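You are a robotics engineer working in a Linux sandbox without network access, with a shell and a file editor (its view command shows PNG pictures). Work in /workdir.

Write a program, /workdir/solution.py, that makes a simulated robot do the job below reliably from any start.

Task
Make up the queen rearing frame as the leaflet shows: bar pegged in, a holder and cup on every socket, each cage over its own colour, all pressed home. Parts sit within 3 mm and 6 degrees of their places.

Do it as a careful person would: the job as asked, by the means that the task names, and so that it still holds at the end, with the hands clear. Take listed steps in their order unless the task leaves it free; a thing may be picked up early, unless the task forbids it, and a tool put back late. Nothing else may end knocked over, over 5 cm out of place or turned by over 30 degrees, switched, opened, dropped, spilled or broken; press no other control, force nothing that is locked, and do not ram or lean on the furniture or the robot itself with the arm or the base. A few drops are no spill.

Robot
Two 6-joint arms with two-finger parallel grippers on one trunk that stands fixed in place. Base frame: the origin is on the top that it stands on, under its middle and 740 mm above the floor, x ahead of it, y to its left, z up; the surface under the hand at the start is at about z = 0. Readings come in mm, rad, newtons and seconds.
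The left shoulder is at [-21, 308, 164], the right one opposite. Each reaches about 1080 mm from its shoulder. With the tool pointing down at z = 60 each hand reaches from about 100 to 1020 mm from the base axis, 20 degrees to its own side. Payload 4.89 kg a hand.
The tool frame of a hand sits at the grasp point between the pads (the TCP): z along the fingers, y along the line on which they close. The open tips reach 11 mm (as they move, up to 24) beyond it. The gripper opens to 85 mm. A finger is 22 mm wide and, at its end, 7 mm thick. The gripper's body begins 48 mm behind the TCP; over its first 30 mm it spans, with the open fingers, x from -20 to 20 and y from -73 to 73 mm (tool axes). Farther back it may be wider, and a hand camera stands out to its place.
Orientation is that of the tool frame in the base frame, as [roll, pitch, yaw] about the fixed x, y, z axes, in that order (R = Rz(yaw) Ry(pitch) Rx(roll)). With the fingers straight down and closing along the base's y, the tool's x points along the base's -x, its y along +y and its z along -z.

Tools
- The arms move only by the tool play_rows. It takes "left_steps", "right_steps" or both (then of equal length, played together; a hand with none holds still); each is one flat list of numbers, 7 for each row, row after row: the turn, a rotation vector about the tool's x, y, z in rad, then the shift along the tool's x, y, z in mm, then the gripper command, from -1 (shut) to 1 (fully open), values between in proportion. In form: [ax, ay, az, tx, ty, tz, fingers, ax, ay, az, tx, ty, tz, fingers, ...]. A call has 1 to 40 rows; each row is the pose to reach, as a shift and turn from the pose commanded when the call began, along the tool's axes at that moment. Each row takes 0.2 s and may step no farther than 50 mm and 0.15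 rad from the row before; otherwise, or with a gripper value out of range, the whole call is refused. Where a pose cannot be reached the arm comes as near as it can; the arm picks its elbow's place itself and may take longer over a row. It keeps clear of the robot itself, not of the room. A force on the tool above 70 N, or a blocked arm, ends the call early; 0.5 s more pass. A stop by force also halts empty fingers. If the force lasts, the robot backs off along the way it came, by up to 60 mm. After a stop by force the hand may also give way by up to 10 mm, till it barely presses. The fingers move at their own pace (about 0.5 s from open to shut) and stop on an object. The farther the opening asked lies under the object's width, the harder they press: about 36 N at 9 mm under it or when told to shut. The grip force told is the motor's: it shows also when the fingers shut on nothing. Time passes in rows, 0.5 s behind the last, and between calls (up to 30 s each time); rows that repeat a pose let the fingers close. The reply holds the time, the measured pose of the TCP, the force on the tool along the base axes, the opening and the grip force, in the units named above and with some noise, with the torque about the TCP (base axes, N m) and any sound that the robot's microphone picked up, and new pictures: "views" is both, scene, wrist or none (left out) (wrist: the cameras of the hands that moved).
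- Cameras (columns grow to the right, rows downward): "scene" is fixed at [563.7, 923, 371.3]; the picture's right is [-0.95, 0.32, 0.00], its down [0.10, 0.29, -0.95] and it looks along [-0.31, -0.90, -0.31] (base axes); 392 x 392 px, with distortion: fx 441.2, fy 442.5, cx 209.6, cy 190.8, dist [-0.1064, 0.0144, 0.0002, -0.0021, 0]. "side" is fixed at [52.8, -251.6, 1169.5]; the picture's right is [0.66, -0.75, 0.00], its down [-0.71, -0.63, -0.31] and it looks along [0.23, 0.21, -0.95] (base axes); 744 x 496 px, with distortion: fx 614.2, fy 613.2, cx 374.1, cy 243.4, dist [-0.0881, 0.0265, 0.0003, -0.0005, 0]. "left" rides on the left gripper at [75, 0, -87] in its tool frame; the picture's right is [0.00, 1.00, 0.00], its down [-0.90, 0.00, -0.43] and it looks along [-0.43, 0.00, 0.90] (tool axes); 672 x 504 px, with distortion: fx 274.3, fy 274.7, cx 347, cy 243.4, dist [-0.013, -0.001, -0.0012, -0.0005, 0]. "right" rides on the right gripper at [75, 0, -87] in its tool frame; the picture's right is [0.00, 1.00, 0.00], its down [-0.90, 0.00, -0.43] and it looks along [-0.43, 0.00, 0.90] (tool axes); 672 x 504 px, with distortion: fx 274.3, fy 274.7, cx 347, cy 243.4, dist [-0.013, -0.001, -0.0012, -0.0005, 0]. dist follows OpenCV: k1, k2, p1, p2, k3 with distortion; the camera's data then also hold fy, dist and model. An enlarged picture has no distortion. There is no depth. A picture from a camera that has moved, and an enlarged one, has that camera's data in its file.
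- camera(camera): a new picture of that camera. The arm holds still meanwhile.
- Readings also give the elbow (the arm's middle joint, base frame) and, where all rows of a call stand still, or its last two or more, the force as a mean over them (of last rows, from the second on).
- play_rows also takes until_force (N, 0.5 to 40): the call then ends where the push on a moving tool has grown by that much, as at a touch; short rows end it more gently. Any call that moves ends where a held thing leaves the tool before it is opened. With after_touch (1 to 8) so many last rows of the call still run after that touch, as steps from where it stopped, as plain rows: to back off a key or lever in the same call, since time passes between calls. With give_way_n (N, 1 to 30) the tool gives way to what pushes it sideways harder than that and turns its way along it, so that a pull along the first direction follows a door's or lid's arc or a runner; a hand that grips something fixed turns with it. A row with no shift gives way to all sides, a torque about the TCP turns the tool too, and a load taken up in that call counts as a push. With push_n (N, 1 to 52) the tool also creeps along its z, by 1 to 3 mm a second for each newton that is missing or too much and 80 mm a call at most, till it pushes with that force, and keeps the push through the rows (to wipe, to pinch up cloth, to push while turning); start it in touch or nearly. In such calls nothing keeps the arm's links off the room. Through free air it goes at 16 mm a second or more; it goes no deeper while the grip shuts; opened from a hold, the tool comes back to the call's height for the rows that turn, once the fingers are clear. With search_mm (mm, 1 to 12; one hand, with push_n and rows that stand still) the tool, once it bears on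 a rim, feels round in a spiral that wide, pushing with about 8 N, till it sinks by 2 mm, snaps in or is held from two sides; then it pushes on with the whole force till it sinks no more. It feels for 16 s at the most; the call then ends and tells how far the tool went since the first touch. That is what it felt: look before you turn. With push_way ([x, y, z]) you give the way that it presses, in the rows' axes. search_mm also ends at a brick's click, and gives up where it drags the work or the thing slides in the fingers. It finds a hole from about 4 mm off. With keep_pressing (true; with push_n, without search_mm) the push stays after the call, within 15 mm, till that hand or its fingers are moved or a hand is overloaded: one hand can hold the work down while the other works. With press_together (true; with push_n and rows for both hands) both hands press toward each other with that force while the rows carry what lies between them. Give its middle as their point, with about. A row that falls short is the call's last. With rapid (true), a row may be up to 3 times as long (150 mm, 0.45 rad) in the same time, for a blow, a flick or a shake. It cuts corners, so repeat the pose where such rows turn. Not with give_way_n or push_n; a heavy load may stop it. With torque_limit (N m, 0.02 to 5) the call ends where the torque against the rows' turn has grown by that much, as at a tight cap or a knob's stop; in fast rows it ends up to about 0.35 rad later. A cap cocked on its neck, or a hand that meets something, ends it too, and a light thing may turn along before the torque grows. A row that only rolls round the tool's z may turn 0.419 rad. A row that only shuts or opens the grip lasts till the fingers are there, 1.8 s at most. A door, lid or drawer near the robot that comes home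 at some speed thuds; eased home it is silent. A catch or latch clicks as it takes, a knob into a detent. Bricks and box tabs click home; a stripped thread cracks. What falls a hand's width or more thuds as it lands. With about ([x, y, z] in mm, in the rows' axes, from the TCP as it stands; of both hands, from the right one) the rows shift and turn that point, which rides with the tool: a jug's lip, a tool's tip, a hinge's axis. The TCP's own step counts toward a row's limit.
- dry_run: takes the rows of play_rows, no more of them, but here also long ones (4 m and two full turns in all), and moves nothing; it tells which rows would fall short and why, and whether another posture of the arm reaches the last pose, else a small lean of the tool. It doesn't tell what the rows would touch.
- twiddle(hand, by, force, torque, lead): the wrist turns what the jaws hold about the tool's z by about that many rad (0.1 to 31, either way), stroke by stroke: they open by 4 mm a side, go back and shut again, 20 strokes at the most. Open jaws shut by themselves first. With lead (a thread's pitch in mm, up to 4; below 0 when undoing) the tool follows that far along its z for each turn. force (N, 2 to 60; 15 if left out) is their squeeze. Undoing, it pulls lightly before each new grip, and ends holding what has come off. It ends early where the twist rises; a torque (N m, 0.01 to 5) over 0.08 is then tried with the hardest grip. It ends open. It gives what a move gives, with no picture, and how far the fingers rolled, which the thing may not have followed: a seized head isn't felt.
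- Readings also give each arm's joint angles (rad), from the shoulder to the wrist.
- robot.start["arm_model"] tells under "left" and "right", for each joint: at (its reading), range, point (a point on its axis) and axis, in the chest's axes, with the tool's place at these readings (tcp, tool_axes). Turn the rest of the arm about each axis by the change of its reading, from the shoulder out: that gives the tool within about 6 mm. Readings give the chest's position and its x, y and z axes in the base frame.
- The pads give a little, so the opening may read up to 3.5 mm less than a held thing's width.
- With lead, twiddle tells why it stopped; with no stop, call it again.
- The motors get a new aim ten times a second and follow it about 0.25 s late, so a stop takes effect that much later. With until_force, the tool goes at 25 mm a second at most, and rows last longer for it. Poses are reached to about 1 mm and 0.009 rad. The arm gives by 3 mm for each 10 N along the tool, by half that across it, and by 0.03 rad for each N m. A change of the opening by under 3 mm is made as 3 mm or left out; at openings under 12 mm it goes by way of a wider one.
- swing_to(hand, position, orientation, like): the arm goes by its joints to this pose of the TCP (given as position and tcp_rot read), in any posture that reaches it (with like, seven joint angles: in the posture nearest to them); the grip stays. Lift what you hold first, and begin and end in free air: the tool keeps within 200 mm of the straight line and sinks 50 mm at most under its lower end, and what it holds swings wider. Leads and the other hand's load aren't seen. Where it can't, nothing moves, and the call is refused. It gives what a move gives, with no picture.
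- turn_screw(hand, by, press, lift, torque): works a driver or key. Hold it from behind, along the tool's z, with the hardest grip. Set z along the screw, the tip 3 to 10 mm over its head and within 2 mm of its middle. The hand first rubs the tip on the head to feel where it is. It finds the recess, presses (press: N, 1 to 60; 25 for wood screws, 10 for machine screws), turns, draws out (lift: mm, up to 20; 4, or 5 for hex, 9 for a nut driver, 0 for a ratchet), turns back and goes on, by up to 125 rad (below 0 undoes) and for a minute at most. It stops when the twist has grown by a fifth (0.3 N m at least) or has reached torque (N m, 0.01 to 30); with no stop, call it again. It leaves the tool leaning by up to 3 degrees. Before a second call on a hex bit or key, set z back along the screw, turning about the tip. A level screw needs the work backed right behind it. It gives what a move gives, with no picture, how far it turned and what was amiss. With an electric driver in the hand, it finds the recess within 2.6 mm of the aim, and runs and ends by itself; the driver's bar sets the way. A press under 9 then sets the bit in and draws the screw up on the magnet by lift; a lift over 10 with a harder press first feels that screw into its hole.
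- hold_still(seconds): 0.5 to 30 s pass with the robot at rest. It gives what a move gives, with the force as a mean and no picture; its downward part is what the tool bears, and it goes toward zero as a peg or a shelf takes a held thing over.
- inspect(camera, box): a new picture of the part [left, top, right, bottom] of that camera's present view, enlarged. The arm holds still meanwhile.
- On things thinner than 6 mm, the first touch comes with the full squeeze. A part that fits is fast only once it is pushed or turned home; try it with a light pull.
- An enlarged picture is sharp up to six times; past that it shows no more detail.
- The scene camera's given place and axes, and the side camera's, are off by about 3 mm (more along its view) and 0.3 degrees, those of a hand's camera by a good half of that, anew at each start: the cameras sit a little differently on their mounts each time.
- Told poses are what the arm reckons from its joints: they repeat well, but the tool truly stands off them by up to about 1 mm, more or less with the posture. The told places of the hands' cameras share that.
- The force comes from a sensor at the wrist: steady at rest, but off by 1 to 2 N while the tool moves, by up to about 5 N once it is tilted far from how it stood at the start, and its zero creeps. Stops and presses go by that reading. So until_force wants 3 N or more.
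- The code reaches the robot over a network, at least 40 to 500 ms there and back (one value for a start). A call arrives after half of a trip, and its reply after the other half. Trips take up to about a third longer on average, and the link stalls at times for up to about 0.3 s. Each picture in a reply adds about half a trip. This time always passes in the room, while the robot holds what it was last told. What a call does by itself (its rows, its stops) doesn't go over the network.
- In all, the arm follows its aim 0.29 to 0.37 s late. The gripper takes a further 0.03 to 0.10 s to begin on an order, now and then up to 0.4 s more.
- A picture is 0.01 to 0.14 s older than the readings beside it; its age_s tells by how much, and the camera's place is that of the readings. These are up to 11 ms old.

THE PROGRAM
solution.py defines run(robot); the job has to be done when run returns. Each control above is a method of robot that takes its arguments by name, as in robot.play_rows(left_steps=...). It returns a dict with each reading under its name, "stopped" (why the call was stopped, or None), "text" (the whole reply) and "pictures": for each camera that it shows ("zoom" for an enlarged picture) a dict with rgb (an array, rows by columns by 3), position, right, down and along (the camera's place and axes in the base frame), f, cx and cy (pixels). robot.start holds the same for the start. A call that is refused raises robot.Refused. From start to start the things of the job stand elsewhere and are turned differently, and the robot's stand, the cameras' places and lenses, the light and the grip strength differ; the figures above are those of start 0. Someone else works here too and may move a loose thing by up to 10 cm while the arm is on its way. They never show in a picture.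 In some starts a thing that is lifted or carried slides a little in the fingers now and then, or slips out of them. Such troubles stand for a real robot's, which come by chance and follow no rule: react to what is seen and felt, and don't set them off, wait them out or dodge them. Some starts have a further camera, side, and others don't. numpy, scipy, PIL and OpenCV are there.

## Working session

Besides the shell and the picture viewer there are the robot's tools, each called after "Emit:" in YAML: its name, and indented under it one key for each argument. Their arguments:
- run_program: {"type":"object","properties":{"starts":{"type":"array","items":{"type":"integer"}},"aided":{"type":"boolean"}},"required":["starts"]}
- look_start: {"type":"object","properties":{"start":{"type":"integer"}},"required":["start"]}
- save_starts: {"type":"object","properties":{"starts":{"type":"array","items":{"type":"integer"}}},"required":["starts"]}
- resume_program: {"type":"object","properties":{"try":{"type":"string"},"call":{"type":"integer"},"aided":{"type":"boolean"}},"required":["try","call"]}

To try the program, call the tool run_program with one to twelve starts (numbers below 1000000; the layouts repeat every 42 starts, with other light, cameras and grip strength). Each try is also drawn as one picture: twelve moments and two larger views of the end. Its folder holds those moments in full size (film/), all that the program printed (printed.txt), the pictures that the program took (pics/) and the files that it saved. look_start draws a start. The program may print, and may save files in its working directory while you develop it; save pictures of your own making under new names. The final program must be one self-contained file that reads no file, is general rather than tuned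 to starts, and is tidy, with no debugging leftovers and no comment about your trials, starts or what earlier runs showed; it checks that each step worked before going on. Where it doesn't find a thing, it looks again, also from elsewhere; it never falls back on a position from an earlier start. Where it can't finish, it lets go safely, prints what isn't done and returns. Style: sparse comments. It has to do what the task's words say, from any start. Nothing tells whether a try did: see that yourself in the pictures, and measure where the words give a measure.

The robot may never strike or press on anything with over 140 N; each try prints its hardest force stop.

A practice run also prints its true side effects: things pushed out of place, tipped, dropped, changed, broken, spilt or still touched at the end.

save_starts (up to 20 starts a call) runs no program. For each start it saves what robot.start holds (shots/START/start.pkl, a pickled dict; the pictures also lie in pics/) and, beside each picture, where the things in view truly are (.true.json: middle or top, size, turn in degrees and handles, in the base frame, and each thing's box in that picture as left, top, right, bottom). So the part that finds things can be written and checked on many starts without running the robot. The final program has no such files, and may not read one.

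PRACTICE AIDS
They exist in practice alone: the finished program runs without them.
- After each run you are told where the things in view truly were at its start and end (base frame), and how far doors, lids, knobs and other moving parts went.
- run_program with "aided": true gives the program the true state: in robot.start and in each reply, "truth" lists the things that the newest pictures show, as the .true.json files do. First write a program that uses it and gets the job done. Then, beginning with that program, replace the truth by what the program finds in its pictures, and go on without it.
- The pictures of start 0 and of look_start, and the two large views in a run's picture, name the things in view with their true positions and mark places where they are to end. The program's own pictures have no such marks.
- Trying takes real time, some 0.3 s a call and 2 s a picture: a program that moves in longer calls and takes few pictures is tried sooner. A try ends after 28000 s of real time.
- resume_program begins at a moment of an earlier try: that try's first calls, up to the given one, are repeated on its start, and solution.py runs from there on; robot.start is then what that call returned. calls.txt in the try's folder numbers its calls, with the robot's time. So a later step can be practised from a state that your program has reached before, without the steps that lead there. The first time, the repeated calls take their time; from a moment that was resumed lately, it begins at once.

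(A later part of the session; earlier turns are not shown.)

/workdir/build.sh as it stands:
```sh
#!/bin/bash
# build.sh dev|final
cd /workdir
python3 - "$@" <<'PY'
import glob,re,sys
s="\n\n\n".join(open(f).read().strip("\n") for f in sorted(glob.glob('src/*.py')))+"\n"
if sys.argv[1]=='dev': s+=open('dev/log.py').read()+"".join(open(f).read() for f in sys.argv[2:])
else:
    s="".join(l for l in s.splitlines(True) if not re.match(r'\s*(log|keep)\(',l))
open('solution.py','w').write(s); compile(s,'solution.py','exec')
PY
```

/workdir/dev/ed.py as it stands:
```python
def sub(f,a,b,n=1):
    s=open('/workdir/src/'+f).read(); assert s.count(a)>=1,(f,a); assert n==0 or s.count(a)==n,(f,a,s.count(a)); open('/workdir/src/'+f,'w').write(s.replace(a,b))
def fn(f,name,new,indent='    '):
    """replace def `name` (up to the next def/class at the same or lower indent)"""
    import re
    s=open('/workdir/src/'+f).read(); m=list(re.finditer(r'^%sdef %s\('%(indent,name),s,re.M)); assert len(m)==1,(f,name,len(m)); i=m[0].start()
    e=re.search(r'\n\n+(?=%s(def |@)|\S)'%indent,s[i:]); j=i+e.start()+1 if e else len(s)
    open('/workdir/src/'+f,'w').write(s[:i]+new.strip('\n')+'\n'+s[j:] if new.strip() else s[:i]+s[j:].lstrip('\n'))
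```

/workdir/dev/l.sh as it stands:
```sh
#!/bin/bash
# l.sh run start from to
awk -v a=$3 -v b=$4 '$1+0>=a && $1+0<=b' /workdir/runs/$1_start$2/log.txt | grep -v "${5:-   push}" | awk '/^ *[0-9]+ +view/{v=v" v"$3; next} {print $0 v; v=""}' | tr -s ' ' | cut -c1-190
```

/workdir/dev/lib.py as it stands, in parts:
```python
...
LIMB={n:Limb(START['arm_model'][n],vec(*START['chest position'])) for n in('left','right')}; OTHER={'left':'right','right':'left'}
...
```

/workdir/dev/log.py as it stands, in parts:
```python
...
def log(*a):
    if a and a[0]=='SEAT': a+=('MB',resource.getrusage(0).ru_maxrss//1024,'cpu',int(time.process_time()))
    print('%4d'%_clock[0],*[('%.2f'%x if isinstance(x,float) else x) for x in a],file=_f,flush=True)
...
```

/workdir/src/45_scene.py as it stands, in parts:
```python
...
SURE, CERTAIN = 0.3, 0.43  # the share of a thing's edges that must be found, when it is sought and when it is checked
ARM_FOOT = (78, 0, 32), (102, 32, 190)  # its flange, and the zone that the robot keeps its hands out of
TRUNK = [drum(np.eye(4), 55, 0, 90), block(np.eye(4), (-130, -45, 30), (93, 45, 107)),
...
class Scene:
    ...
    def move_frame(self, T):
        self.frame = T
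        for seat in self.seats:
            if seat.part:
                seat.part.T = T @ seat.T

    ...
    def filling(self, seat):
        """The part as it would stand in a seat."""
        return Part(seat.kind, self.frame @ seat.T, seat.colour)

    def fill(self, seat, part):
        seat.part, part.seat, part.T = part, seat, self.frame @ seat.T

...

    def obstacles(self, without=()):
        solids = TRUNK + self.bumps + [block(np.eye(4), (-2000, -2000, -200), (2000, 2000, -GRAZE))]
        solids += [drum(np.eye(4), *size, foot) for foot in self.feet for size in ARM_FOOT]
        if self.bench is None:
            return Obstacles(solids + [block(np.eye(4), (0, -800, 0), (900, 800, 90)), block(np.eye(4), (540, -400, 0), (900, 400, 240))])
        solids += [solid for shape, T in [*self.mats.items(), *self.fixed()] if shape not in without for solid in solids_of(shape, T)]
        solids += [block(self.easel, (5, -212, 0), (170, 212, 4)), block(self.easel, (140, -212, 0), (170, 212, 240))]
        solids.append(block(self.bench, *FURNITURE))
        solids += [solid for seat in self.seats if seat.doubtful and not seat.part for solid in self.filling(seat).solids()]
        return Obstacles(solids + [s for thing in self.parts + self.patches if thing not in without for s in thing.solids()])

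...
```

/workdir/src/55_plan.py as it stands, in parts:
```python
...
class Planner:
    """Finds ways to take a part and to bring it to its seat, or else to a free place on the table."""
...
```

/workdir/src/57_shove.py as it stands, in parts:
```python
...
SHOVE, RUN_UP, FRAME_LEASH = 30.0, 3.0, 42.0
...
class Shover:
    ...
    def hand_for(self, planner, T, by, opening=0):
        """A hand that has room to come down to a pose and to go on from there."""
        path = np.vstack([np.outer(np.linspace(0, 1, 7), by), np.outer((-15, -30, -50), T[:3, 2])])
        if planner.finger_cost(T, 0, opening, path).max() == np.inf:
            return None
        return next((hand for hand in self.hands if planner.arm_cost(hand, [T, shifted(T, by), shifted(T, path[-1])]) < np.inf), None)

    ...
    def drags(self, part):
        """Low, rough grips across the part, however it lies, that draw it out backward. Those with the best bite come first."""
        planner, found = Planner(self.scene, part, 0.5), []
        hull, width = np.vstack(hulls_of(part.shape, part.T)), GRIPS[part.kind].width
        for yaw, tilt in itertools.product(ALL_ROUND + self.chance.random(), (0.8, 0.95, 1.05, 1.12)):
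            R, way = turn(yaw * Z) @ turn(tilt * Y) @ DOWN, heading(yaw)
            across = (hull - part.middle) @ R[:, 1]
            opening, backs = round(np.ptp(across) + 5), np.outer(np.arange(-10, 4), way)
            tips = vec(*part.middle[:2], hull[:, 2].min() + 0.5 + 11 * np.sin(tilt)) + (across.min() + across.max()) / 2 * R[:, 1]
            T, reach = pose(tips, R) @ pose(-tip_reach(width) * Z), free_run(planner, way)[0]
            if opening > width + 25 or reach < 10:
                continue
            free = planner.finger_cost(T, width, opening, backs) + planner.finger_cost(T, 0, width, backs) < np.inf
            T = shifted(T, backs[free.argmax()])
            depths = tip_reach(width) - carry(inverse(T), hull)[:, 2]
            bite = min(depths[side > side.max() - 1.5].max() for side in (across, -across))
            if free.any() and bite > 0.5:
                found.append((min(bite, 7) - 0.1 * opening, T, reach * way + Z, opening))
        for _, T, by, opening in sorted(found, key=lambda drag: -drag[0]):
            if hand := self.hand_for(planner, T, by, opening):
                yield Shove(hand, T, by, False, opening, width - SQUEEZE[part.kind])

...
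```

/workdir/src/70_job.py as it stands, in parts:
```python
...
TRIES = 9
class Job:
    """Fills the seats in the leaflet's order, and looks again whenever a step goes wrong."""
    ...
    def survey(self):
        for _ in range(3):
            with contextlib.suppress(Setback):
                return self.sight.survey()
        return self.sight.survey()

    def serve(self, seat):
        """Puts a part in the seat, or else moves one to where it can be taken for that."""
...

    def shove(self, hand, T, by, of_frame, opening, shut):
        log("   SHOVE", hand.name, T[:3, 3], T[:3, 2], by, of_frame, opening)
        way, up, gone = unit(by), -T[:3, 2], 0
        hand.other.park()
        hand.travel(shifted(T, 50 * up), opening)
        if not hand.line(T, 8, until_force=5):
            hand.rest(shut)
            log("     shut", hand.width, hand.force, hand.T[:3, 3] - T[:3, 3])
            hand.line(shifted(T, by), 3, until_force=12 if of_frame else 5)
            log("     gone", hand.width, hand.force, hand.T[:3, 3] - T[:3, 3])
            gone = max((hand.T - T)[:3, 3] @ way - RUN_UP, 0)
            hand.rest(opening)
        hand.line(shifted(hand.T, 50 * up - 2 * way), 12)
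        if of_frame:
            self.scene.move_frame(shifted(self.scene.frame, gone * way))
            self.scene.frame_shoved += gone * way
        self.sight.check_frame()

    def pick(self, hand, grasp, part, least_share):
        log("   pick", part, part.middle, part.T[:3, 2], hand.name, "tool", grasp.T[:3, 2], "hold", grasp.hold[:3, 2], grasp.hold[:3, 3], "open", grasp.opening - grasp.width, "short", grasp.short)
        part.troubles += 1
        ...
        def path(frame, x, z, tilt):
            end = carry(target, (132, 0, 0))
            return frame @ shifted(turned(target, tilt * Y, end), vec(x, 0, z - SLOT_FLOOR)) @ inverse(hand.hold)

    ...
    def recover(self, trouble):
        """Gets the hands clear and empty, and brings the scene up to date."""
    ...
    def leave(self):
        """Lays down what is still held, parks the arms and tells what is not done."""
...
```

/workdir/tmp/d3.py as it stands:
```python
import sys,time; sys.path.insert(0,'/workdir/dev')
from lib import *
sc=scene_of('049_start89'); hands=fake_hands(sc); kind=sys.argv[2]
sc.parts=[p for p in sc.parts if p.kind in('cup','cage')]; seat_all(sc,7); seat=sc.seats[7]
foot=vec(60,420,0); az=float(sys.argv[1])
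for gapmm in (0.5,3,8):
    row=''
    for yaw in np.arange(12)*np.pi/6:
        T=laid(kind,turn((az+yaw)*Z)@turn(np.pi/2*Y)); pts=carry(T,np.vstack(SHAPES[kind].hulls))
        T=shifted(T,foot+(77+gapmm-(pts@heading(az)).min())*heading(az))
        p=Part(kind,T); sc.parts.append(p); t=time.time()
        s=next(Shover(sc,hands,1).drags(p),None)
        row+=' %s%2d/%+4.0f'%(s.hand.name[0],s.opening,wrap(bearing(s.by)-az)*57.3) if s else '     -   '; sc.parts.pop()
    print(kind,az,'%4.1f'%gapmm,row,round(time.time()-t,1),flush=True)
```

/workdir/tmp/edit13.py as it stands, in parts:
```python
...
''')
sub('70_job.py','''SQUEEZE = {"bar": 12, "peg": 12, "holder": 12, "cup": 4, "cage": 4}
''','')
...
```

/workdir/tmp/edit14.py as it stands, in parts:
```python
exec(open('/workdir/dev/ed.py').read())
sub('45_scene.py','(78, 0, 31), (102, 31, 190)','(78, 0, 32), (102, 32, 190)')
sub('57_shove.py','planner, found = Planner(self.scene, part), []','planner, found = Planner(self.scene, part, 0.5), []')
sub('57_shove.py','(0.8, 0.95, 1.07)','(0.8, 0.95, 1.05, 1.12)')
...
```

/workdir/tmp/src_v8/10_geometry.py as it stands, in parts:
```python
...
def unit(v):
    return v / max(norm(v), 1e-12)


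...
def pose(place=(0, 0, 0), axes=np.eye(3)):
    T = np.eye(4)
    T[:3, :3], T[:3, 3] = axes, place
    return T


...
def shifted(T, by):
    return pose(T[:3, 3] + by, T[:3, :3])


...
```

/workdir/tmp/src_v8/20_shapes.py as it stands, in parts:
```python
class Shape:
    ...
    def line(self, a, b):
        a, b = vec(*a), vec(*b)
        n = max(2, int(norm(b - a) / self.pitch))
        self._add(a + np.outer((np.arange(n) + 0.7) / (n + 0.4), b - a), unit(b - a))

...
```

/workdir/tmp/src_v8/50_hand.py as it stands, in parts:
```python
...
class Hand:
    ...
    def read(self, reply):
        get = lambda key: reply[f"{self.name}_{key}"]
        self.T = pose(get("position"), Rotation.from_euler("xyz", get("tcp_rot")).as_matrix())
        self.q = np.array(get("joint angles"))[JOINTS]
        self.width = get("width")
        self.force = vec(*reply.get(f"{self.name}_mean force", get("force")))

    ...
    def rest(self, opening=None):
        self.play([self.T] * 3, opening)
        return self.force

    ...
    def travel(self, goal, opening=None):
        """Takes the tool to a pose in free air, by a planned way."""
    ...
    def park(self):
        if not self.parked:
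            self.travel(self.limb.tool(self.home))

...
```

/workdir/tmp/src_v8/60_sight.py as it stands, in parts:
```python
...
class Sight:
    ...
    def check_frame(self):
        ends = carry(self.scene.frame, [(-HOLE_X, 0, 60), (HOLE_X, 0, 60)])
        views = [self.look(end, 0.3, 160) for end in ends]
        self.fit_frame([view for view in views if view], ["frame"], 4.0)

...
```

```bash
cd /workdir && dev/l.sh 056 119 1260 1345 view | cut -c1-190; cat > dev/e49.py <<'EOF'


def fresh(robot,n):
    job=Job(robot); sc=job.scene; ts=job.sight.take_stock
    def first(ov):
        for s in sc.seats[:n]: p=sc.filling(s); sc.parts.append(p); sc.fill(s,p)
        job.sight.take_stock=ts; ts(ov)
    job.sight.take_stock=first; job.survey()
    return job
def run(robot):
    job=fresh(robot,7); seat=job.scene.seats[7]
    while not seat.part and seat.tries<TRIES:
        seat.tries+=1; log('SEAT',seat.name,seat.tries)
        try: job.serve(seat)
        except Setback as e: log('SETBACK',e); job.recover(e)
    job.leave()
EOF
./build.sh dev dev/e49.py; sed -n 708,712p runs/057_start215/calls.txt
```

```text
1269 patch orange [196. 151.] 81 [('cup', 0.0, 0.0), ('peg', 0.0, 0.0)]
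1277 patch white [163. 139.] 167 [('holder', 0.0, 0.0), ('cage', 0.0, 0.0)]
1287 patch white [255. 30.] 116 [('holder', 0.86, 0.73), ('cage', 0.0, 0.0)]
1287 -> holder [255.6 30.4 7.9] [-0.3 -0.9 0. ]
1287 SEAT the holder on yellow 2 MB 252 cpu 181
1287 direct 6.17
1287 direct inf
1287 pick holder [255.6 30.4 7.9] [-0.3 -0.9 0. ] left tool [ 0.3 0.8 -0.5] hold [-0.5 -0. -0.9] [ 2.1 0. 33.5] open 9.00 short 0.00
1297 follow [-0.2 0.1 0.3] 0.60 0.85
1299 short [249.3 11.9 37.2] [249.7 12.8 83. ] [ 1.1 0.6 1.6 1.3 2.2 -0.4] [ 1. -3.1 0.2]
1299 RAISED the left hand fell short in pick serve
1299 SETBACK the left hand fell short
1299 SEAT the holder on yellow 3 MB 252 cpu 182
1299 direct 6.43
1299 direct inf
1299 pick holder [255.4 30.5 8.2] [-0.3 -1. 0. ] right tool [ 0.2 0.7 -0.6] hold [-0.6 -0. -0.8] [ 2.4 0. 31.9] open 9.00 short 2.00
1318 follow [-0.3 -1. -0. ] 0.10 0.84
1325 follow [-0.2 -0.1 -0.1] 0.10 0.86
1335 grip [-0.5 0. 0.5] 15.90 [-1.2 -0. -0.7]
708 1322.2 s camera
709 1322.3 s inspect
710 1329.6 s play_rows
711 1330.9 s play_rows
712 1331.0 s inspect
```

Emit:
resume_program:
  try: "057_start215"
  call: 708

```text
start 215: the program ran to its end; ended at 1948 s after 329 calls; force stops 0; side effects: none; picture: runs/058_start215/film.png
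truly, at the start (base frame, mm): rearing frame middle [374.0, 2.0, 41.0], turned -150.0 degrees; cell bar middle [461.0, 345.0, 19.0], turned -91.0 degrees; locking peg middle [405.0, 407.0, 15.0], turned -6.0 degrees; locking peg middle [340.0, 490.0, 15.0], turned 42.0 degrees; cell cup middle [401.0, -242.0, 17.0], turned -135.0 degrees; cell cup middle [389.0, -403.0, 17.0], turned 172.0 degrees; cell cup middle [393.0, -372.0, 17.0], turned 54.0 degrees; cell cup middle [342.0, -259.0, 17.0], turned -25.0 degrees; cell cup middle [340.0, -201.0, 17.0], turned -90.0 degrees; cup holder middle [207.0, 348.0, 8.0], turned 75.0 degrees; queen cage middle [527.0, -386.0, 20.0], turned -14.0 degrees; cup holder middle [213.0, 458.0, 11.0], turned 166.0 degrees; queen cage middle [385.0, -312.0, 20.0], turned -175.0 degrees; cup holder middle [243.0, 153.0, 8.0], turned -133.0 degrees; queen cage middle [400.0, -174.0, 20.0], turned -152.0 degrees; cup holder middle [234.0, 345.0, 16.0], turned -58.0 degrees
truly, at the end (base frame, mm): rearing frame middle [373.0, 1.0, 41.0], turned -150.0 degrees; cell bar middle [373.0, 1.0, 61.0], turned -150.0 degrees; locking peg middle [264.0, -54.0, 66.0], turned -150.0 degrees; locking peg middle [475.0, 68.0, 66.0], turned -151.0 degrees; cell cup middle [401.0, -242.0, 17.0], turned -135.0 degrees; cell cup middle [389.0, -403.0, 17.0], turned 172.0 degrees; cell cup middle [393.0, -372.0, 17.0], turned 54.0 degrees; cell cup middle [342.0, -259.0, 17.0], turned -25.0 degrees; cell cup middle [340.0, -201.0, 17.0], turned -90.0 degrees; cup holder middle [373.0, 1.0, 76.0], turned 159.0 degrees; queen cage middle [527.0, -386.0, 20.0], turned -14.0 degrees; cup holder middle [411.0, 23.0, 76.0], turned -66.0 degrees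; queen cage middle [385.0, -312.0, 20.0], turned -175.0 degrees; cup holder middle [297.0, -43.0, 76.0], turned 61.0 degrees; queen cage middle [400.0, -174.0, 20.0], turned -152.0 degrees; cup holder middle [449.0, 45.0, 76.0], turned 57.0 degrees
Not done: the cup on blue, the cup on green, the cup on red, the cup on yellow, the cup on white, the cage on blue, the cage on green, the cage on red, the cage on yellow, the cage on white
```

```bash
cd /workdir && sed -n '/SEAT/,$p' runs/058_start215/log.txt | grep -v "view\|push" | cut -c1-170
```

```text
1554 SEAT the holder on white 1 MB 245 cpu 47
1554     direct inf
1554     staging inf
1554    SHOVE left [129.7 341.6  20. ] [-0.5  0.7 -0.4] [ 18. -24.   1.] False 27
1576      shut 4.10 [ 1.2 -1.5  1.6] [ 14.6 -19.9  13.2]
1578      gone 4.10 [ 2.4 -1.3  1.2] [ 18.  -24.8   0.9]
1591     frame [-0.1  0.2  0.1] 0.09 0.69
1591       RAISED the holder lay where the fingers could not take it in serve run
1591 SETBACK the holder lay where the fingers could not take it
1601       short [100.9 330.  247.3] [103.4 326.5 239.4] [ 0.9 -0.9  2.4  1.2  2.   1.2]
1603       short [100.9 330.  247.3] [103.4 326.5 239.4] [ 0.9 -0.9  2.4  1.2  2.   1.2]
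1605       short [100.9 330.  247.3] [103.4 326.5 239.4] [ 0.9 -0.9  2.4  1.2  2.   1.2]
1605       RAISED the left arm fell short in look make_out
1608       short [110.4 323.6 247.3] [103.4 326.6 239.4] [ 0.9 -0.9  2.4  1.2  2.   1.2]
1610       short [110.4 323.6 247.3] [103.4 326.6 239.4] [ 0.9 -0.9  2.4  1.2  2.   1.2]
1612       short [110.4 323.6 247.3] [103.4 326.6 239.4] [ 0.9 -0.9  2.4  1.2  2.   1.2]
1612       RAISED the left arm fell short in look make_out
1612    no look at [121.6 350.6  14. ]
1617   patch white [122. 351.] 99 [('holder', 0.83, 0.91), ('cage', 0.0, 0.0)]
1617      -> holder [122. 350.   9.] [0. 1. 0.]
1617 SEAT the holder on white 2 MB 245 cpu 58
1617     direct inf
1617     staging inf
1617    SHOVE left [130.  339.   21.8] [-0.4  0.8 -0.4] [ 15. -26.   1.] False 26
1633      shut 4.40 [ 2.  -1.8  0.8] [ 13.  -21.9  11.9]
1634      gone 4.40 [ 1.6 -1.1  1.4] [ 14.5 -25.2   0.8]
1648     frame [ 0.2  0.1 -0.1] -0.05 0.69
1648       RAISED the holder lay where the fingers could not take it in serve run
1648 SETBACK the holder lay where the fingers could not take it
1659       short [100.7 330.1 247.3] [103.2 326.1 239.1] [ 0.9 -0.9  2.4  1.2  2.   1.2]
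1661       short [100.7 330.1 247.3] [103.2 326.1 239.1] [ 0.9 -0.9  2.4  1.2  2.   1.2]
1664       short [100.7 330.1 247.3] [103.2 326.1 239.1] [ 0.9 -0.9  2.4  1.2  2.   1.2]
1664       RAISED the left arm fell short in look make_out
1666       short [110.2 323.7 247.3] [103.2 326.1 239.1] [ 0.9 -0.9  2.4  1.2  2.   1.2]
1668       short [110.2 323.7 247.3] [103.2 326.1 239.1] [ 0.9 -0.9  2.4  1.2  2.   1.2]
1671       short [110.2 323.7 247.3] [103.2 326.1 239.1] [ 0.9 -0.9  2.4  1.2  2.   1.2]
1671       RAISED the left arm fell short in look make_out
1671    no look at [121.5 350.7  14. ]
1676   patch white [122. 351.] 99 [('holder', 0.83, 0.93), ('cage', 0.0, 0.0)]
1676      -> holder [122.2 349.9   9. ] [0. 1. 0.]
1676 SEAT the holder on white 3 MB 245 cpu 65
1676     direct inf
1676     staging inf
1676    SHOVE left [130.4 339.   21.8] [-0.5  0.8 -0.4] [ 15.7 -25.5   1. ] False 26
1696      shut 4.80 [ 2.4 -1.4  1.7] [ 12.5 -21.   11.7]
1697      gone 4.80 [ 2.5 -0.8  1.6] [ 16.  -25.2   1. ]
1711     frame [ 0.  -0.1 -0.1] 0.06 0.69
1711       RAISED the holder lay where the fingers could not take it in serve run
1711 SETBACK the holder lay where the fingers could not take it
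1722       short [100.1 330.  247.3] [102.  326.2 239.7] [ 0.9 -0.9  2.4  1.2  2.   1.2]
1725       short [100.1 330.  247.3] [102.  326.2 239.7] [ 0.9 -0.9  2.4  1.2  2.   1.2]
1727       short [100.1 330.  247.3] [102.  326.2 239.7] [ 0.9 -0.9  2.4  1.2  2.   1.2]
1727       RAISED the left arm fell short in look make_out
1729       short [109.6 323.6 247.3] [102.2 326.2 240.1] [ 0.9 -0.9  2.4  1.2  2.   1.2]
1732       short [109.6 323.6 247.3] [102.2 326.2 240.1] [ 0.9 -0.9  2.4  1.2  2.   1.2]
1734       short [109.6 323.6 247.3] [102.2 326.2 240.1] [ 0.9 -0.9  2.4  1.2  2.   1.2]
1734       RAISED the left arm fell short in look make_out
1734    no look at [120.9 350.6  14. ]
1739   patch white [121. 351.] 95 [('holder', 0.83, 0.91), ('cage', 0.0, 0.0)]
1739      -> holder [122.  350.    8.9] [0. 1. 0.]
1739 SEAT the holder on white 4 MB 245 cpu 77
1739     direct inf
1739     staging inf
1739    SHOVE left [134.4 342.   22.8] [-0.7  0.5 -0.5] [ 24.3 -17.6   1. ] False 29
1755      shut 23.70 [ 1.7 -1.9  1. ] [ 0.2 -0.1  0.1]
1757      gone 23.70 [ 1.4 -1.4  1.5] [ 24.7 -17.4   0.5]
1771     frame [-0.1 -0.   0. ] -0.05 0.72
1771       RAISED the holder lay where the fingers could not take it in serve run
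1771 SETBACK the holder lay where the fingers could not take it
1779       short [162.2 282.8 142.8] [147.7 297.4 219.9] [ 0.3 -0.9  2.4  1.3  1.7 -0.9]
1781       short [162.2 282.8 142.8] [147.6 297.4 219.8] [ 0.3 -0.9  2.4  1.3  1.7 -0.9]
1784       short [162.2 282.8 142.8] [147.6 297.4 219.8] [ 0.3 -0.9  2.4  1.3  1.7 -0.9]
1784       RAISED the left arm fell short in look make_out
1786       short [179.9 294.7 142.8] [147.6 297.4 219.9] [ 0.3 -0.9  2.4  1.3  1.7 -0.9]
1788       short [179.9 294.7 142.8] [147.7 297.4 219.9] [ 0.3 -0.9  2.4  1.3  1.7 -0.9]
1791       short [179.9 294.7 142.8] [147.6 297.5 219.8] [ 0.3 -0.9  2.4  1.3  1.7 -0.9]
1791       RAISED the left arm fell short in look make_out
1791    no look at [141.1 333.4  14. ]
1797   patch white [141. 333.] 110 [('holder', 0.84, 0.93), ('cage', 0.0, 0.0)]
1797      -> holder [142.4 332.    8.4] [0. 1. 0.]
1797 SEAT the holder on white 5 MB 245 cpu 84
1797     direct inf
1797     staging 9.40
1797    pick holder [142.4 332.    8.4] [0. 1. 0.] left tool [ 0.   0.7 -0.7] hold [-0.7 -0.   0.7] [14.7 -0.  10.6] open 9.00 short 0.00
1808     follow [-0.1  0.3 -0.2] 0.40 0.80
1813     follow [ 0.1  0.4 -0.4] 0.20 0.80
1820     grip [-0.2  0.  -0.3] 15.90 [ 1.8 -0.8  1.1]
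1822    staging to [486.8 292.7  34.2] [-0.6 -0.3 -0.7]
1860   patch white [480. 289.] 132 [('holder', 0.84, 0.82), ('cage', 0.0, 0.0)]
1860      -> holder [480.8 289.6  16. ] [-0.9 -0.4  0. ]
1860 SEAT the holder on white 6 MB 245 cpu 93
1860     direct 6.34
1860    pick holder [480.8 289.6  16. ] [-0.9 -0.4  0. ] left tool [ 0.7  0.3 -0.6] hold [-0.6  0.  -0.8] [ 2.4  0.  31.9] open 9.00 short 2.00
1869     follow [-0.   0.3  0.2] 0.20 0.77
1874     follow [0.2 0.  0. ] 0.20 0.83
1882     grip [-0.2  0.   0.3] 15.50 [ 2.   1.3 -0.1]
1890     in hand [-0.5 -0.1  0.1] -0.20 0.84
1890     frame [-0.2 -0.7 -0.4] 0.02 0.66
1897     in hand [-0.3  0.   0.1] -0.40 0.79
1897       frame wide 2.50 0.59 [ 0.8 -1.  -0.4] 0.59
1897       frame wide 5 0.59 [ 0.9 -1.2 -0.4] 0.59
1897       frame wide 8 0.59 [ 1.  -1.3 -0.5] 0.59
1897       frame wide 12 0.59 [ 1.1 -1.4 -0.5] 0.58
1897       frame wide 4 0.59 [ 0.9 -1.1 -0.4] 0.59
1897     frame [ 0.5 -0.6 -0.3] -0.11 0.59
1919     plug [0.6 0.6 0.3] 7.74
1926     frame [ 0.2  0.7 -0.2] 0.10 0.69
1926     stands [ 0.2 -0.8  1.5] [-0.7 -0.4 -0. ] 0.76
1940     PRESS holder 0.10 17.20 snap
```

```bash
cd /workdir && cat > tmp/edit15.py <<'EOF'
exec(open('/workdir/dev/ed.py').read())
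sub('45_scene.py','''ARM_FOOT = (78, 0, 32), (102, 32, 190)  # its flange, and the zone that the robot keeps its hands out of''',
 '''FLANGE, KEEP_OUT = 78, 102  # the radius of an arm's foot, and of the zone over it that the robot keeps its hands out of''')
sub('45_scene.py','def obstacles(self, without=()):','def obstacles(self, without=(), headroom=29):')
sub('45_scene.py','for size in ARM_FOOT]','for size in ((FLANGE, 0, headroom), (KEEP_OUT, headroom, 190))]')
sub('57_shove.py','''        planner, found = Planner(self.scene, part, 0.5), []
''','''        planner, found = Planner(self.scene, part, 0.5), []
        planner.obstacles = self.scene.obstacles([part], headroom=32)
''')
sub('57_shove.py','''        path = np.vstack([np.outer(np.linspace(0, 1, 7), by), np.outer((-15, -30, -50), T[:3, 2])])
''','''        path = np.vstack([np.outer(np.linspace(0, 1, 7), by), by * (opening > 0) + np.outer((-15, -30, -50), T[:3, 2])])
''')
sub('57_shove.py','''"""A hand that has room to come down to a pose and to go on from there."""''','''"""A hand that has room for a stroke from a pose. Shut fingers come down at its start, open ones at its end."""''')
fn('70_job.py','shove','''
    def shove(self, hand, T, by, of_frame, opening, shut):
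        log("   SHOVE", hand.name, T[:3, 3], T[:3, 2], by, of_frame, opening)
        way, up, entry, gone = unit(by), -T[:3, 2], shifted(T, by * (opening > 0)), 0
        hand.other.park()
        hand.travel(shifted(entry, 50 * up), opening)
        if not hand.line(entry, 8, until_force=5):
            if opening and not hand.line(T, 1.5, until_force=5):
                hand.rest(shut)
            log("     shut", hand.width, hand.force, hand.T[:3, 3] - T[:3, 3])
            hand.line(shifted(T, by), 3, until_force=12 if of_frame else 5)
            log("     gone", hand.width, hand.force, hand.T[:3, 3] - T[:3, 3])
            gone = max((hand.T - T)[:3, 3] @ way - RUN_UP, 0)
            hand.rest(opening)
        hand.line(shifted(hand.T, 50 * up - 2 * way), 12)
        if of_frame:
            self.scene.move_frame(shifted(self.scene.frame, gone * way))
            self.scene.frame_shoved += gone * way
        self.sight.check_frame()
''')
EOF
python3 tmp/edit15.py; python3 tmp/d3.py -0.84 holder; ./build.sh dev dev/e49.py
```

```text
holder -0.84  0.5  l22/  +2 l25/  +2 l28/ -13 l28/ -13 l29/  +2 l22/ -28 l22/  +2 l27/ -13 l28/ -13 l26/  +2 l29/  +2 l22/ -28 0.1
holder -0.84  3.0  l22/  +2 l25/  +2 l28/ -13 l28/ -13 l28/ +17 l22/ -28 l22/  +2 l27/ -13 l28/ -13 l26/  +2 l29/  +2 l22/ -28 0.1
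holder -0.84  8.0  l22/  +2 l22/ +32 l28/ -13 l26/  +2 l28/ -13 l22/ -28 l22/  +2 l27/ -13 l26/ -28 l26/  +2 l29/  +2 l22/ -28 0.2
```

Emit:
resume_program:
  try: "057_start215"
  call: 708

```text
start 215: the program ran to its end; ended at 1752 s after 228 calls; force stops 0; side effects: none; picture: runs/059_start215/film.png
truly, at the start (base frame, mm): rearing frame middle [374.0, 2.0, 41.0], turned -150.0 degrees; cell bar middle [461.0, 345.0, 19.0], turned -91.0 degrees; locking peg middle [405.0, 407.0, 15.0], turned -6.0 degrees; locking peg middle [340.0, 490.0, 15.0], turned 42.0 degrees; cell cup middle [401.0, -242.0, 17.0], turned -135.0 degrees; cell cup middle [389.0, -403.0, 17.0], turned 172.0 degrees; cell cup middle [393.0, -372.0, 17.0], turned 54.0 degrees; cell cup middle [342.0, -259.0, 17.0], turned -25.0 degrees; cell cup middle [340.0, -201.0, 17.0], turned -90.0 degrees; cup holder middle [207.0, 348.0, 8.0], turned 75.0 degrees; queen cage middle [527.0, -386.0, 20.0], turned -14.0 degrees; cup holder middle [213.0, 458.0, 11.0], turned 166.0 degrees; queen cage middle [385.0, -312.0, 20.0], turned -175.0 degrees; cup holder middle [243.0, 153.0, 8.0], turned -133.0 degrees; queen cage middle [400.0, -174.0, 20.0], turned -152.0 degrees; cup holder middle [234.0, 345.0, 16.0], turned -58.0 degrees
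truly, at the end (base frame, mm): rearing frame middle [373.0, 1.0, 41.0], turned -150.0 degrees; cell bar middle [373.0, 0.0, 61.0], turned -150.0 degrees; locking peg middle [264.0, -54.0, 66.0], turned -150.0 degrees; locking peg middle [475.0, 68.0, 66.0], turned -151.0 degrees; cell cup middle [401.0, -242.0, 17.0], turned -135.0 degrees; cell cup middle [389.0, -403.0, 17.0], turned 172.0 degrees; cell cup middle [393.0, -372.0, 17.0], turned 54.0 degrees; cell cup middle [342.0, -259.0, 17.0], turned -25.0 degrees; cell cup middle [340.0, -201.0, 17.0], turned -90.0 degrees; cup holder middle [373.0, 0.0, 76.0], turned 159.0 degrees; queen cage middle [527.0, -386.0, 20.0], turned -14.0 degrees; cup holder middle [411.0, 22.0, 76.0], turned -66.0 degrees; queen cage middle [385.0, -312.0, 20.0], turned -175.0 degrees; cup holder middle [297.0, -44.0, 76.0], turned 61.0 degrees; queen cage middle [400.0, -174.0, 20.0], turned -152.0 degrees; cup holder middle [449.0, 45.0, 76.0], turned 65.0 degrees
Not done: the cup on blue, the cup on green, the cup on red, the cup on yellow, the cup on white, the cage on blue, the cage on green, the cage on red, the cage on yellow, the cage on white
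```

```bash
cd /workdir; sed -n '/SEAT/,$p' runs/059_start215/log.txt | grep -v "view\|push\|wide" | cut -c1-170
```

```text
1550 SEAT the holder on white 1 MB 247 cpu 46
1550     direct inf
1550     staging inf
1550    SHOVE left [131.  341.1  21.8] [-0.5  0.7 -0.4] [ 18. -24.   1.] False 27
1581      shut 15.90 [ 1.9 -1.9  1.1] [ 1.2 -1.4  0.3]
1583      gone 15.90 [ 1.9 -0.7  1.5] [ 18.  -24.3   0.8]
1597     frame [-0.1  0.   0.1] -0.06 0.72
1597       RAISED the holder lay where the fingers could not take it in serve run
1597 SETBACK the holder lay where the fingers could not take it
1604       short [176.3 294.7 142.8] [153.1 297.5 214.7] [ 0.2 -0.9  2.4  1.3  1.7 -0.8]
1606       short [176.3 294.7 142.8] [153.2 297.5 214.7] [ 0.2 -0.9  2.4  1.3  1.7 -0.8]
1609       short [176.3 294.7 142.8] [153.2 297.5 214.7] [ 0.2 -0.9  2.4  1.3  1.7 -0.8]
1609       RAISED the left arm fell short in look make_out
1616   patch white [138. 334.] 99 [('holder', 0.77, 0.89), ('cage', 0.0, 0.0)]
1616      -> holder [139.3 333.2   8.9] [-0.7  0.7  0. ]
1616 SEAT the holder on white 2 MB 247 cpu 58
1616     direct inf
1616     staging 8.77
1616    pick holder [139.3 333.2   8.9] [-0.7  0.7  0. ] left tool [-0.5  0.5 -0.7] hold [ 0.7 -0.   0.7] [-15.8   0.    9.6] open 9.00 short 0.00
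1630     follow [ 0.6  0.3 -0. ] 0.40 0.84
1635     follow [-0.1  0.1 -0.2] 0.10 0.79
1643     grip [ 0.2  0.  -0. ] 15.50 [ 1.2 -1.3  1.4]
1645    staging to [485.6 292.1  34.2] [-0.6 -0.3 -0.7]
1673   patch white [478. 289.] 117 [('holder', 0.82, 0.93), ('cage', 0.0, 0.0)]
1673      -> holder [478.7 289.6  15.9] [-0.9 -0.5 -0. ]
1673 SEAT the holder on white 3 MB 247 cpu 67
1673     direct 6.36
1673    pick holder [478.7 289.6  15.9] [-0.9 -0.5 -0. ] left tool [ 0.7  0.4 -0.6] hold [-0.6 -0.  -0.8] [ 2.4 -0.  31.9] open 9.00 short 2.00
1686     follow [0.4 0.1 0.2] 0.50 0.75
1691     follow [-0.4  0.   0.3] 0.00 0.82
1696     grip [-0.  -0.  -0.1] 15.90 [2.  0.8 0.2]
1703     in hand [0.1 0.1 0.1] -0.10 0.82
1703     frame [-0.1 -0.1 -0.4] 0.03 0.64
1710     in hand [ 0.   0.3 -0.1] -0.30 0.65
1710     frame [ 0.2 -0.7 -0.2] -0.05 0.66
1722     plug [0.  0.1 0.3] 7.52
1730     frame [ 0.1 -0.1 -0.1] 0.15 0.67
1730     stands [-0.4 -0.4  1.5] [-1.5  1.6 -0. ] 0.73
1743     PRESS holder 0.10 15.20 snap
```

```bash
cd /workdir && cat > tmp/d4.py <<'EOF'
import sys,re; sys.path.insert(0,'/workdir/dev')
from lib import *
L=LIMB['left']; print(L.low,L.high)
qs=[]
for f in glob.glob('runs/05[369]*/views.pkl')+glob.glob('runs/04[89]*/views.pkl')+glob.glob('runs/058*/views.pkl'):
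    for m in pickle.load(open(f,'rb')): qs.append(m['q'][m['hand']])
qs=np.array(qs); print(len(qs),qs.min(0),qs.max(0)); print(qs[np.argsort(qs[:,1])[:12]])
EOF
python3 tmp/d4.py; grep -h "  short" runs/04[89]*/log.txt runs/05[36]*/log.txt | cut -c1-130 | head -50
```

```text
[-2.97 -1.66  0.03 -1.15 -2.97 -3.05] [2.97 1.95 2.86 4.76 2.97 3.05]
12873 [-2.78 -0.97  0.34  0.52  0.55 -3.  ] [2.08 1.17 2.75 4.17 2.6  2.99]
[[ 0.13 -0.97  2.67  1.79  0.98 -1.41]
 [ 0.12 -0.97  2.67  1.78  0.97 -1.42]
 [ 0.13 -0.96  2.66  1.78  0.98 -1.42]
 [ 0.52 -0.96  2.53  1.74  1.67 -2.63]
 [ 0.61 -0.96  2.63  1.87  1.61 -2.93]
 [ 0.61 -0.96  2.63  1.86  1.61 -2.93]
 [ 0.52 -0.96  2.53  1.74  1.67 -2.63]
 [ 0.13 -0.96  2.66  1.78  0.98 -1.42]
 [ 0.14 -0.96  2.66  1.79  0.98 -1.41]
 [ 0.62 -0.96  2.63  1.87  1.61 -2.92]
 [ 0.24 -0.95  2.34  1.27  1.73 -0.94]
 [ 0.24 -0.95  2.34  1.27  1.73 -0.94]]
 167       short [269.6 306.1  97.6] [-0.4 -0.9  2.7  1.8  1.4  1.6] [226.7 323.3 143. ] [-0.1 -0.8  2.5  1.6  1.7  1.9] 2
 419       short [344.  369.9  94.1] [1.1 1.  0.8 1.7 1.6 2.1] [338.4 369.7  95.4] [1.1 0.9 0.8 1.7 1.6 2.1] 3
 432       short [ 340. -640.  330.] [-1.1 -0.4  1.9  1.5  1.6 -1.1] [ 339.3 -641.4  325.2] [-1.1 -0.4  1.9  1.5  1.6 -1.1] 3
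 270       short [117.9 499.8 247.3] [-0.9 -0.9  2.4  1.2  2.2  1.9] [143.9 504.1 241.9] [-0.8 -0.9  2.4  1.3  2.1  1.8] 2
 289       short [284.8 364.9  97.6] [-0.6 -0.7  2.7  1.8  1.4  1. ] [177.2 310.4 187.2] [ 0.1 -0.7  2.4  1.3  1.7  2.4] 2
 192       short [286.1 396.3  98.3] [-0.6 -0.6  2.6  1.8  1.5  0.2] [207.9 434.  155.4] [-0.6 -0.7  2.5  1.4  1.8  2.5] 2
 196       short [ 21.3 513.4 247.4] [-2.  -0.9  2.4  1.2  2.2  2.1] [ 68.1 533.8 235.4] [-1.6 -0.8  2.4  1.2  2.1  2.1] 3
1672       short [ 140.7 -299.1  204.7] [ 0.5 -0.7  2.4  1.3  1.8  2.5] [ 106.8 -328.8  244.3] [ 1.  -0.8  2.3  1.1  2.1  2.3] 2
1673       short [ 161.3 -312.5  204.7] [ 0.2 -0.7  2.4  1.3  1.8  2.6] [ 108.5 -327.8  240.6] [ 0.9 -0.8  2.3  1.2  2.1  2.3] 2
2183       short [ 340. -640.  330.] [-1.1 -0.4  1.9  1.5  1.6 -1.1] [ 376.5 -594.8  329.8] [-0.9 -0.4  1.9  1.5  1.6 -1.3] 3
1007       short [252.3  10.8  37.2] [252.2  12.2  81.6] [ 1.1  0.6  1.6  1.3  2.2 -0.5] [ 1.6 -1.2 -2.3]
 284       short [135.5 289.  114.4] [ 0.5 -0.7  2.6  1.6  1.8  2.5] [136.3 289.1 135.3] [ 0.5 -0.7  2.5  1.5  1.8  2.5] 4
1500       short [-36.7 561.5 142.9] [-2.8 -0.8  2.5  1.6  1.7 -0.8] [-36.2 562.2 144.5] [-2.8 -0.8  2.5  1.6  1.7 -0.8] 3
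 193       short [ 22.2 514.  247.7] [-1.9 -0.9  2.4  1.2  2.2  2.1] [ 52.8 531.7 238.7] [-1.7 -0.8  2.4  1.2  2.1  2.1] 2
1115       short [261.6 355.6  36.3] [262.9 355.4  43.8] [-0.  -0.3  2.7  2.2  1.8 -1.5] [-0.7 -0.9  1.7]
1142       short [261.6 353.8  35.2] [263.8 354.4  43.7] [-0.  -0.3  2.7  2.2  1.8  1.6] [-1.3  0.3  1.7]
1170       short [260.9 364.9  36.1] [261.7 364.5  41.8] [-0.4 -0.5  2.7  2.1  1.6 -1.9] [-0.6 -0.4  1.5]
1198       short [260.8 364.8  36. ] [262.5 364.7  41.9] [-0.4 -0.5  2.7  2.1  1.6  1.3] [-0.9 -0.8  0.7]
2262       short [340. 640. 330.] [-1.1 -0.4  1.9  1.5  1.6 -1.1] [345.1 639.6 331.3] [-1.  -0.4  1.9  1.5  1.6 -1. ] 3
 240       short [285.7 348.9  97.9] [-0.5 -0.6  2.6  1.8  1.4  0.7] [174.  323.4 155.4] [ 0.2 -0.7  2.5  1.4  1.8  2.5] 2
 802       short [349.7 111.8 152.5] [ 0.2 -0.2  2.3  2.1  1.1 -1.7] [370.8 161.2 133.4] [ 0.1 -0.1  2.3  2.   1.1 -1.6] 3
 878       short [209.2 391.5 114.3] [-0.3 -0.7  2.6  1.6  1.8  2.5] [209.6 391.5 135.3] [-0.3 -0.7  2.5  1.5  1.8  2.5] 4
 224       short [276.6 324.1  97.8] [-0.4 -0.8  2.7  1.8  1.4  1.1] [229.5 327.6  97.7] [-0.1 -0.7  2.6  1.8  1.7  1.6] 2
  95       short [315.6 -92.2 143.9] [ 0.9  0.2  1.9  2.2  1.7 -2.2] [399.8 -20.3 173. ] [ 0.7  0.2  1.9  2.2  1.7 -2.1] 2
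1698       short [ 340. -640.  330.] [-1.1 -0.4  1.9  1.5  1.6 -1.1] [ 335.6 -638.2  335.1] [-1.1 -0.4  1.9  1.5  1.6 -1.1] 4
 206       short [231.  275.1  98. ] [-0.  -0.6  2.6  1.8  1.5  0.4] [208.3 372.6 146.1] [-0.2 -0.7  2.5  1.5  1.8  2.4] 2
  94       short [ 323.5 -200.4  143.8] [ 1.   0.5  1.6  2.1  1.7 -2.1] [ 410.1 -128.9  174.3] [ 0.9  0.4  1.6  2.1  1.7 -2. ] 2
 185       short [217.7 350.2 143. ] [239.1 357.  137.1] [-0.4 -0.7  2.5  1.6  1.6 -1.3]
 188       short [217.7 350.2 143. ] [239.1 357.  137.1] [-0.4 -0.7  2.5  1.6  1.6 -1.3]
 200       short [262.1 298.5  98. ] [225.3 298.1 131.6] [-0.1 -0.8  2.6  1.7  1.6  1.7]
 202       short [262.1 298.5  98. ] [225.3 298.1 131.6] [-0.1 -0.8  2.6  1.7  1.6  1.7]
2283       short [340. 640. 330.] [345.2 640.3 329. ] [-1.  -0.4  1.9  1.5  1.6 -1. ]
 572       short [340. 640. 330.] [340.2 638.2 334.7] [-1.  -0.4  1.9  1.5  1.6 -1. ]
1164       short [ 324.1 -134.   103.8] [ 323.6 -134.2  119.1] [ 0.  -0.1  2.4  1.9  0.9 -2.2] [0.  0.  1.8]
1339       short [ 327.7 -130.4  103.2] [ 327.  -130.2  118.2] [ 0.1  0.   2.2  1.7  1.  -2.4] [-0.5  0.3  1.8]
1503       short [ 333.7 -111.2  102.8] [ 333.6 -111.4  118.5] [0.4 0.3 1.8 1.4 1.4 0.1] [-1.1  0.   1.2]
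1654       short [ 333.7 -121.8  103.5] [ 334.4 -122.2  118.7] [0.2 0.2 2.  1.5 1.2 0.4] [-0.1  0.8  2.6]
1808       short [ 332.2 -126.8  101.2] [ 331.3 -127.3  116.3] [0.1 0.2 2.1 1.5 1.  0.5] [-0.8  0.   0.9]
2003       short [ 329.5 -102.   101.9] [ 330.1 -101.6  116. ] [ 0.6  0.5  1.6  1.2  1.7 -0.1] [-0.8 -0.1 -0.3]
  76       short [228.7 207.8 160.1] [300.1 235.9 165.7] [1.  0.5 1.5 2.1 1.6 0.4]
  78       short [228.7 207.8 160.1] [300.1 235.9 165.7] [1.  0.5 1.5 2.1 1.6 0.4]
  81       short [248.9 187.5 123.9] [300.1 235.9 165.7] [1.  0.5 1.5 2.1 1.6 0.4]
  84       short [248.9 187.5 123.9] [300.1 235.9 165.7] [1.  0.5 1.5 2.1 1.6 0.4]
 973       short [212.2 347.1  42.7] [221.9 348.9  71.2] [-0.4 -0.6  2.6  1.7  1.6  1.4] [0.3 0.7 1. ]
1000       short [212.3 347.4  42.9] [221.9 349.2  71.4] [-0.4 -0.6  2.6  1.7  1.6 -1.7] [0.4 1.1 1. ]
 765       short [340. 640. 330.] [344.6 640.5 328. ] [-1.  -0.4  1.9  1.5  1.6 -1. ]
 174       short [ 24.5 570.9 208. ] [207.  535.7 146.6] [-1.5 -0.7  2.5  1.5  1.6 -2.3]
 176       short [ 24.5 570.9 208. ] [207.  535.7 146.6] [-1.5 -0.7  2.5  1.5  1.6 -2.3]
 178       short [ 24.5 570.9 208. ] [207.  535.7 146.6] [-1.5 -0.7  2.5  1.5  1.6 -2.3]
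 180       short [  3.5 575.1 208. ] [207.  535.7 146.6] [-1.5 -0.7  2.5  1.5  1.6 -2.3]
```

```bash
cd /workdir && ./build.sh final && python3 dev/lint.py; wc solution.py; cat build.sh
```

```text
unused top ['run']
unused attrs set()
2394 lines; longest 140 over 140: 0
  2394  15976 122366 solution.py
#!/bin/bash
# build.sh dev|final
cd /workdir
python3 - "$@" <<'PY'
import glob,re,sys
s="\n\n\n".join(open(f).read().strip("\n") for f in sorted(glob.glob('src/*.py')))+"\n"
if sys.argv[1]=='dev': s+=open('dev/log.py').read()+"".join(open(f).read() for f in sys.argv[2:])
else:
    s="".join(l for l in s.splitlines(True) if not re.match(r'\s*(log|keep)\(',l))
open('solution.py','w').write(s); compile(s,'solution.py','exec')
PY
```

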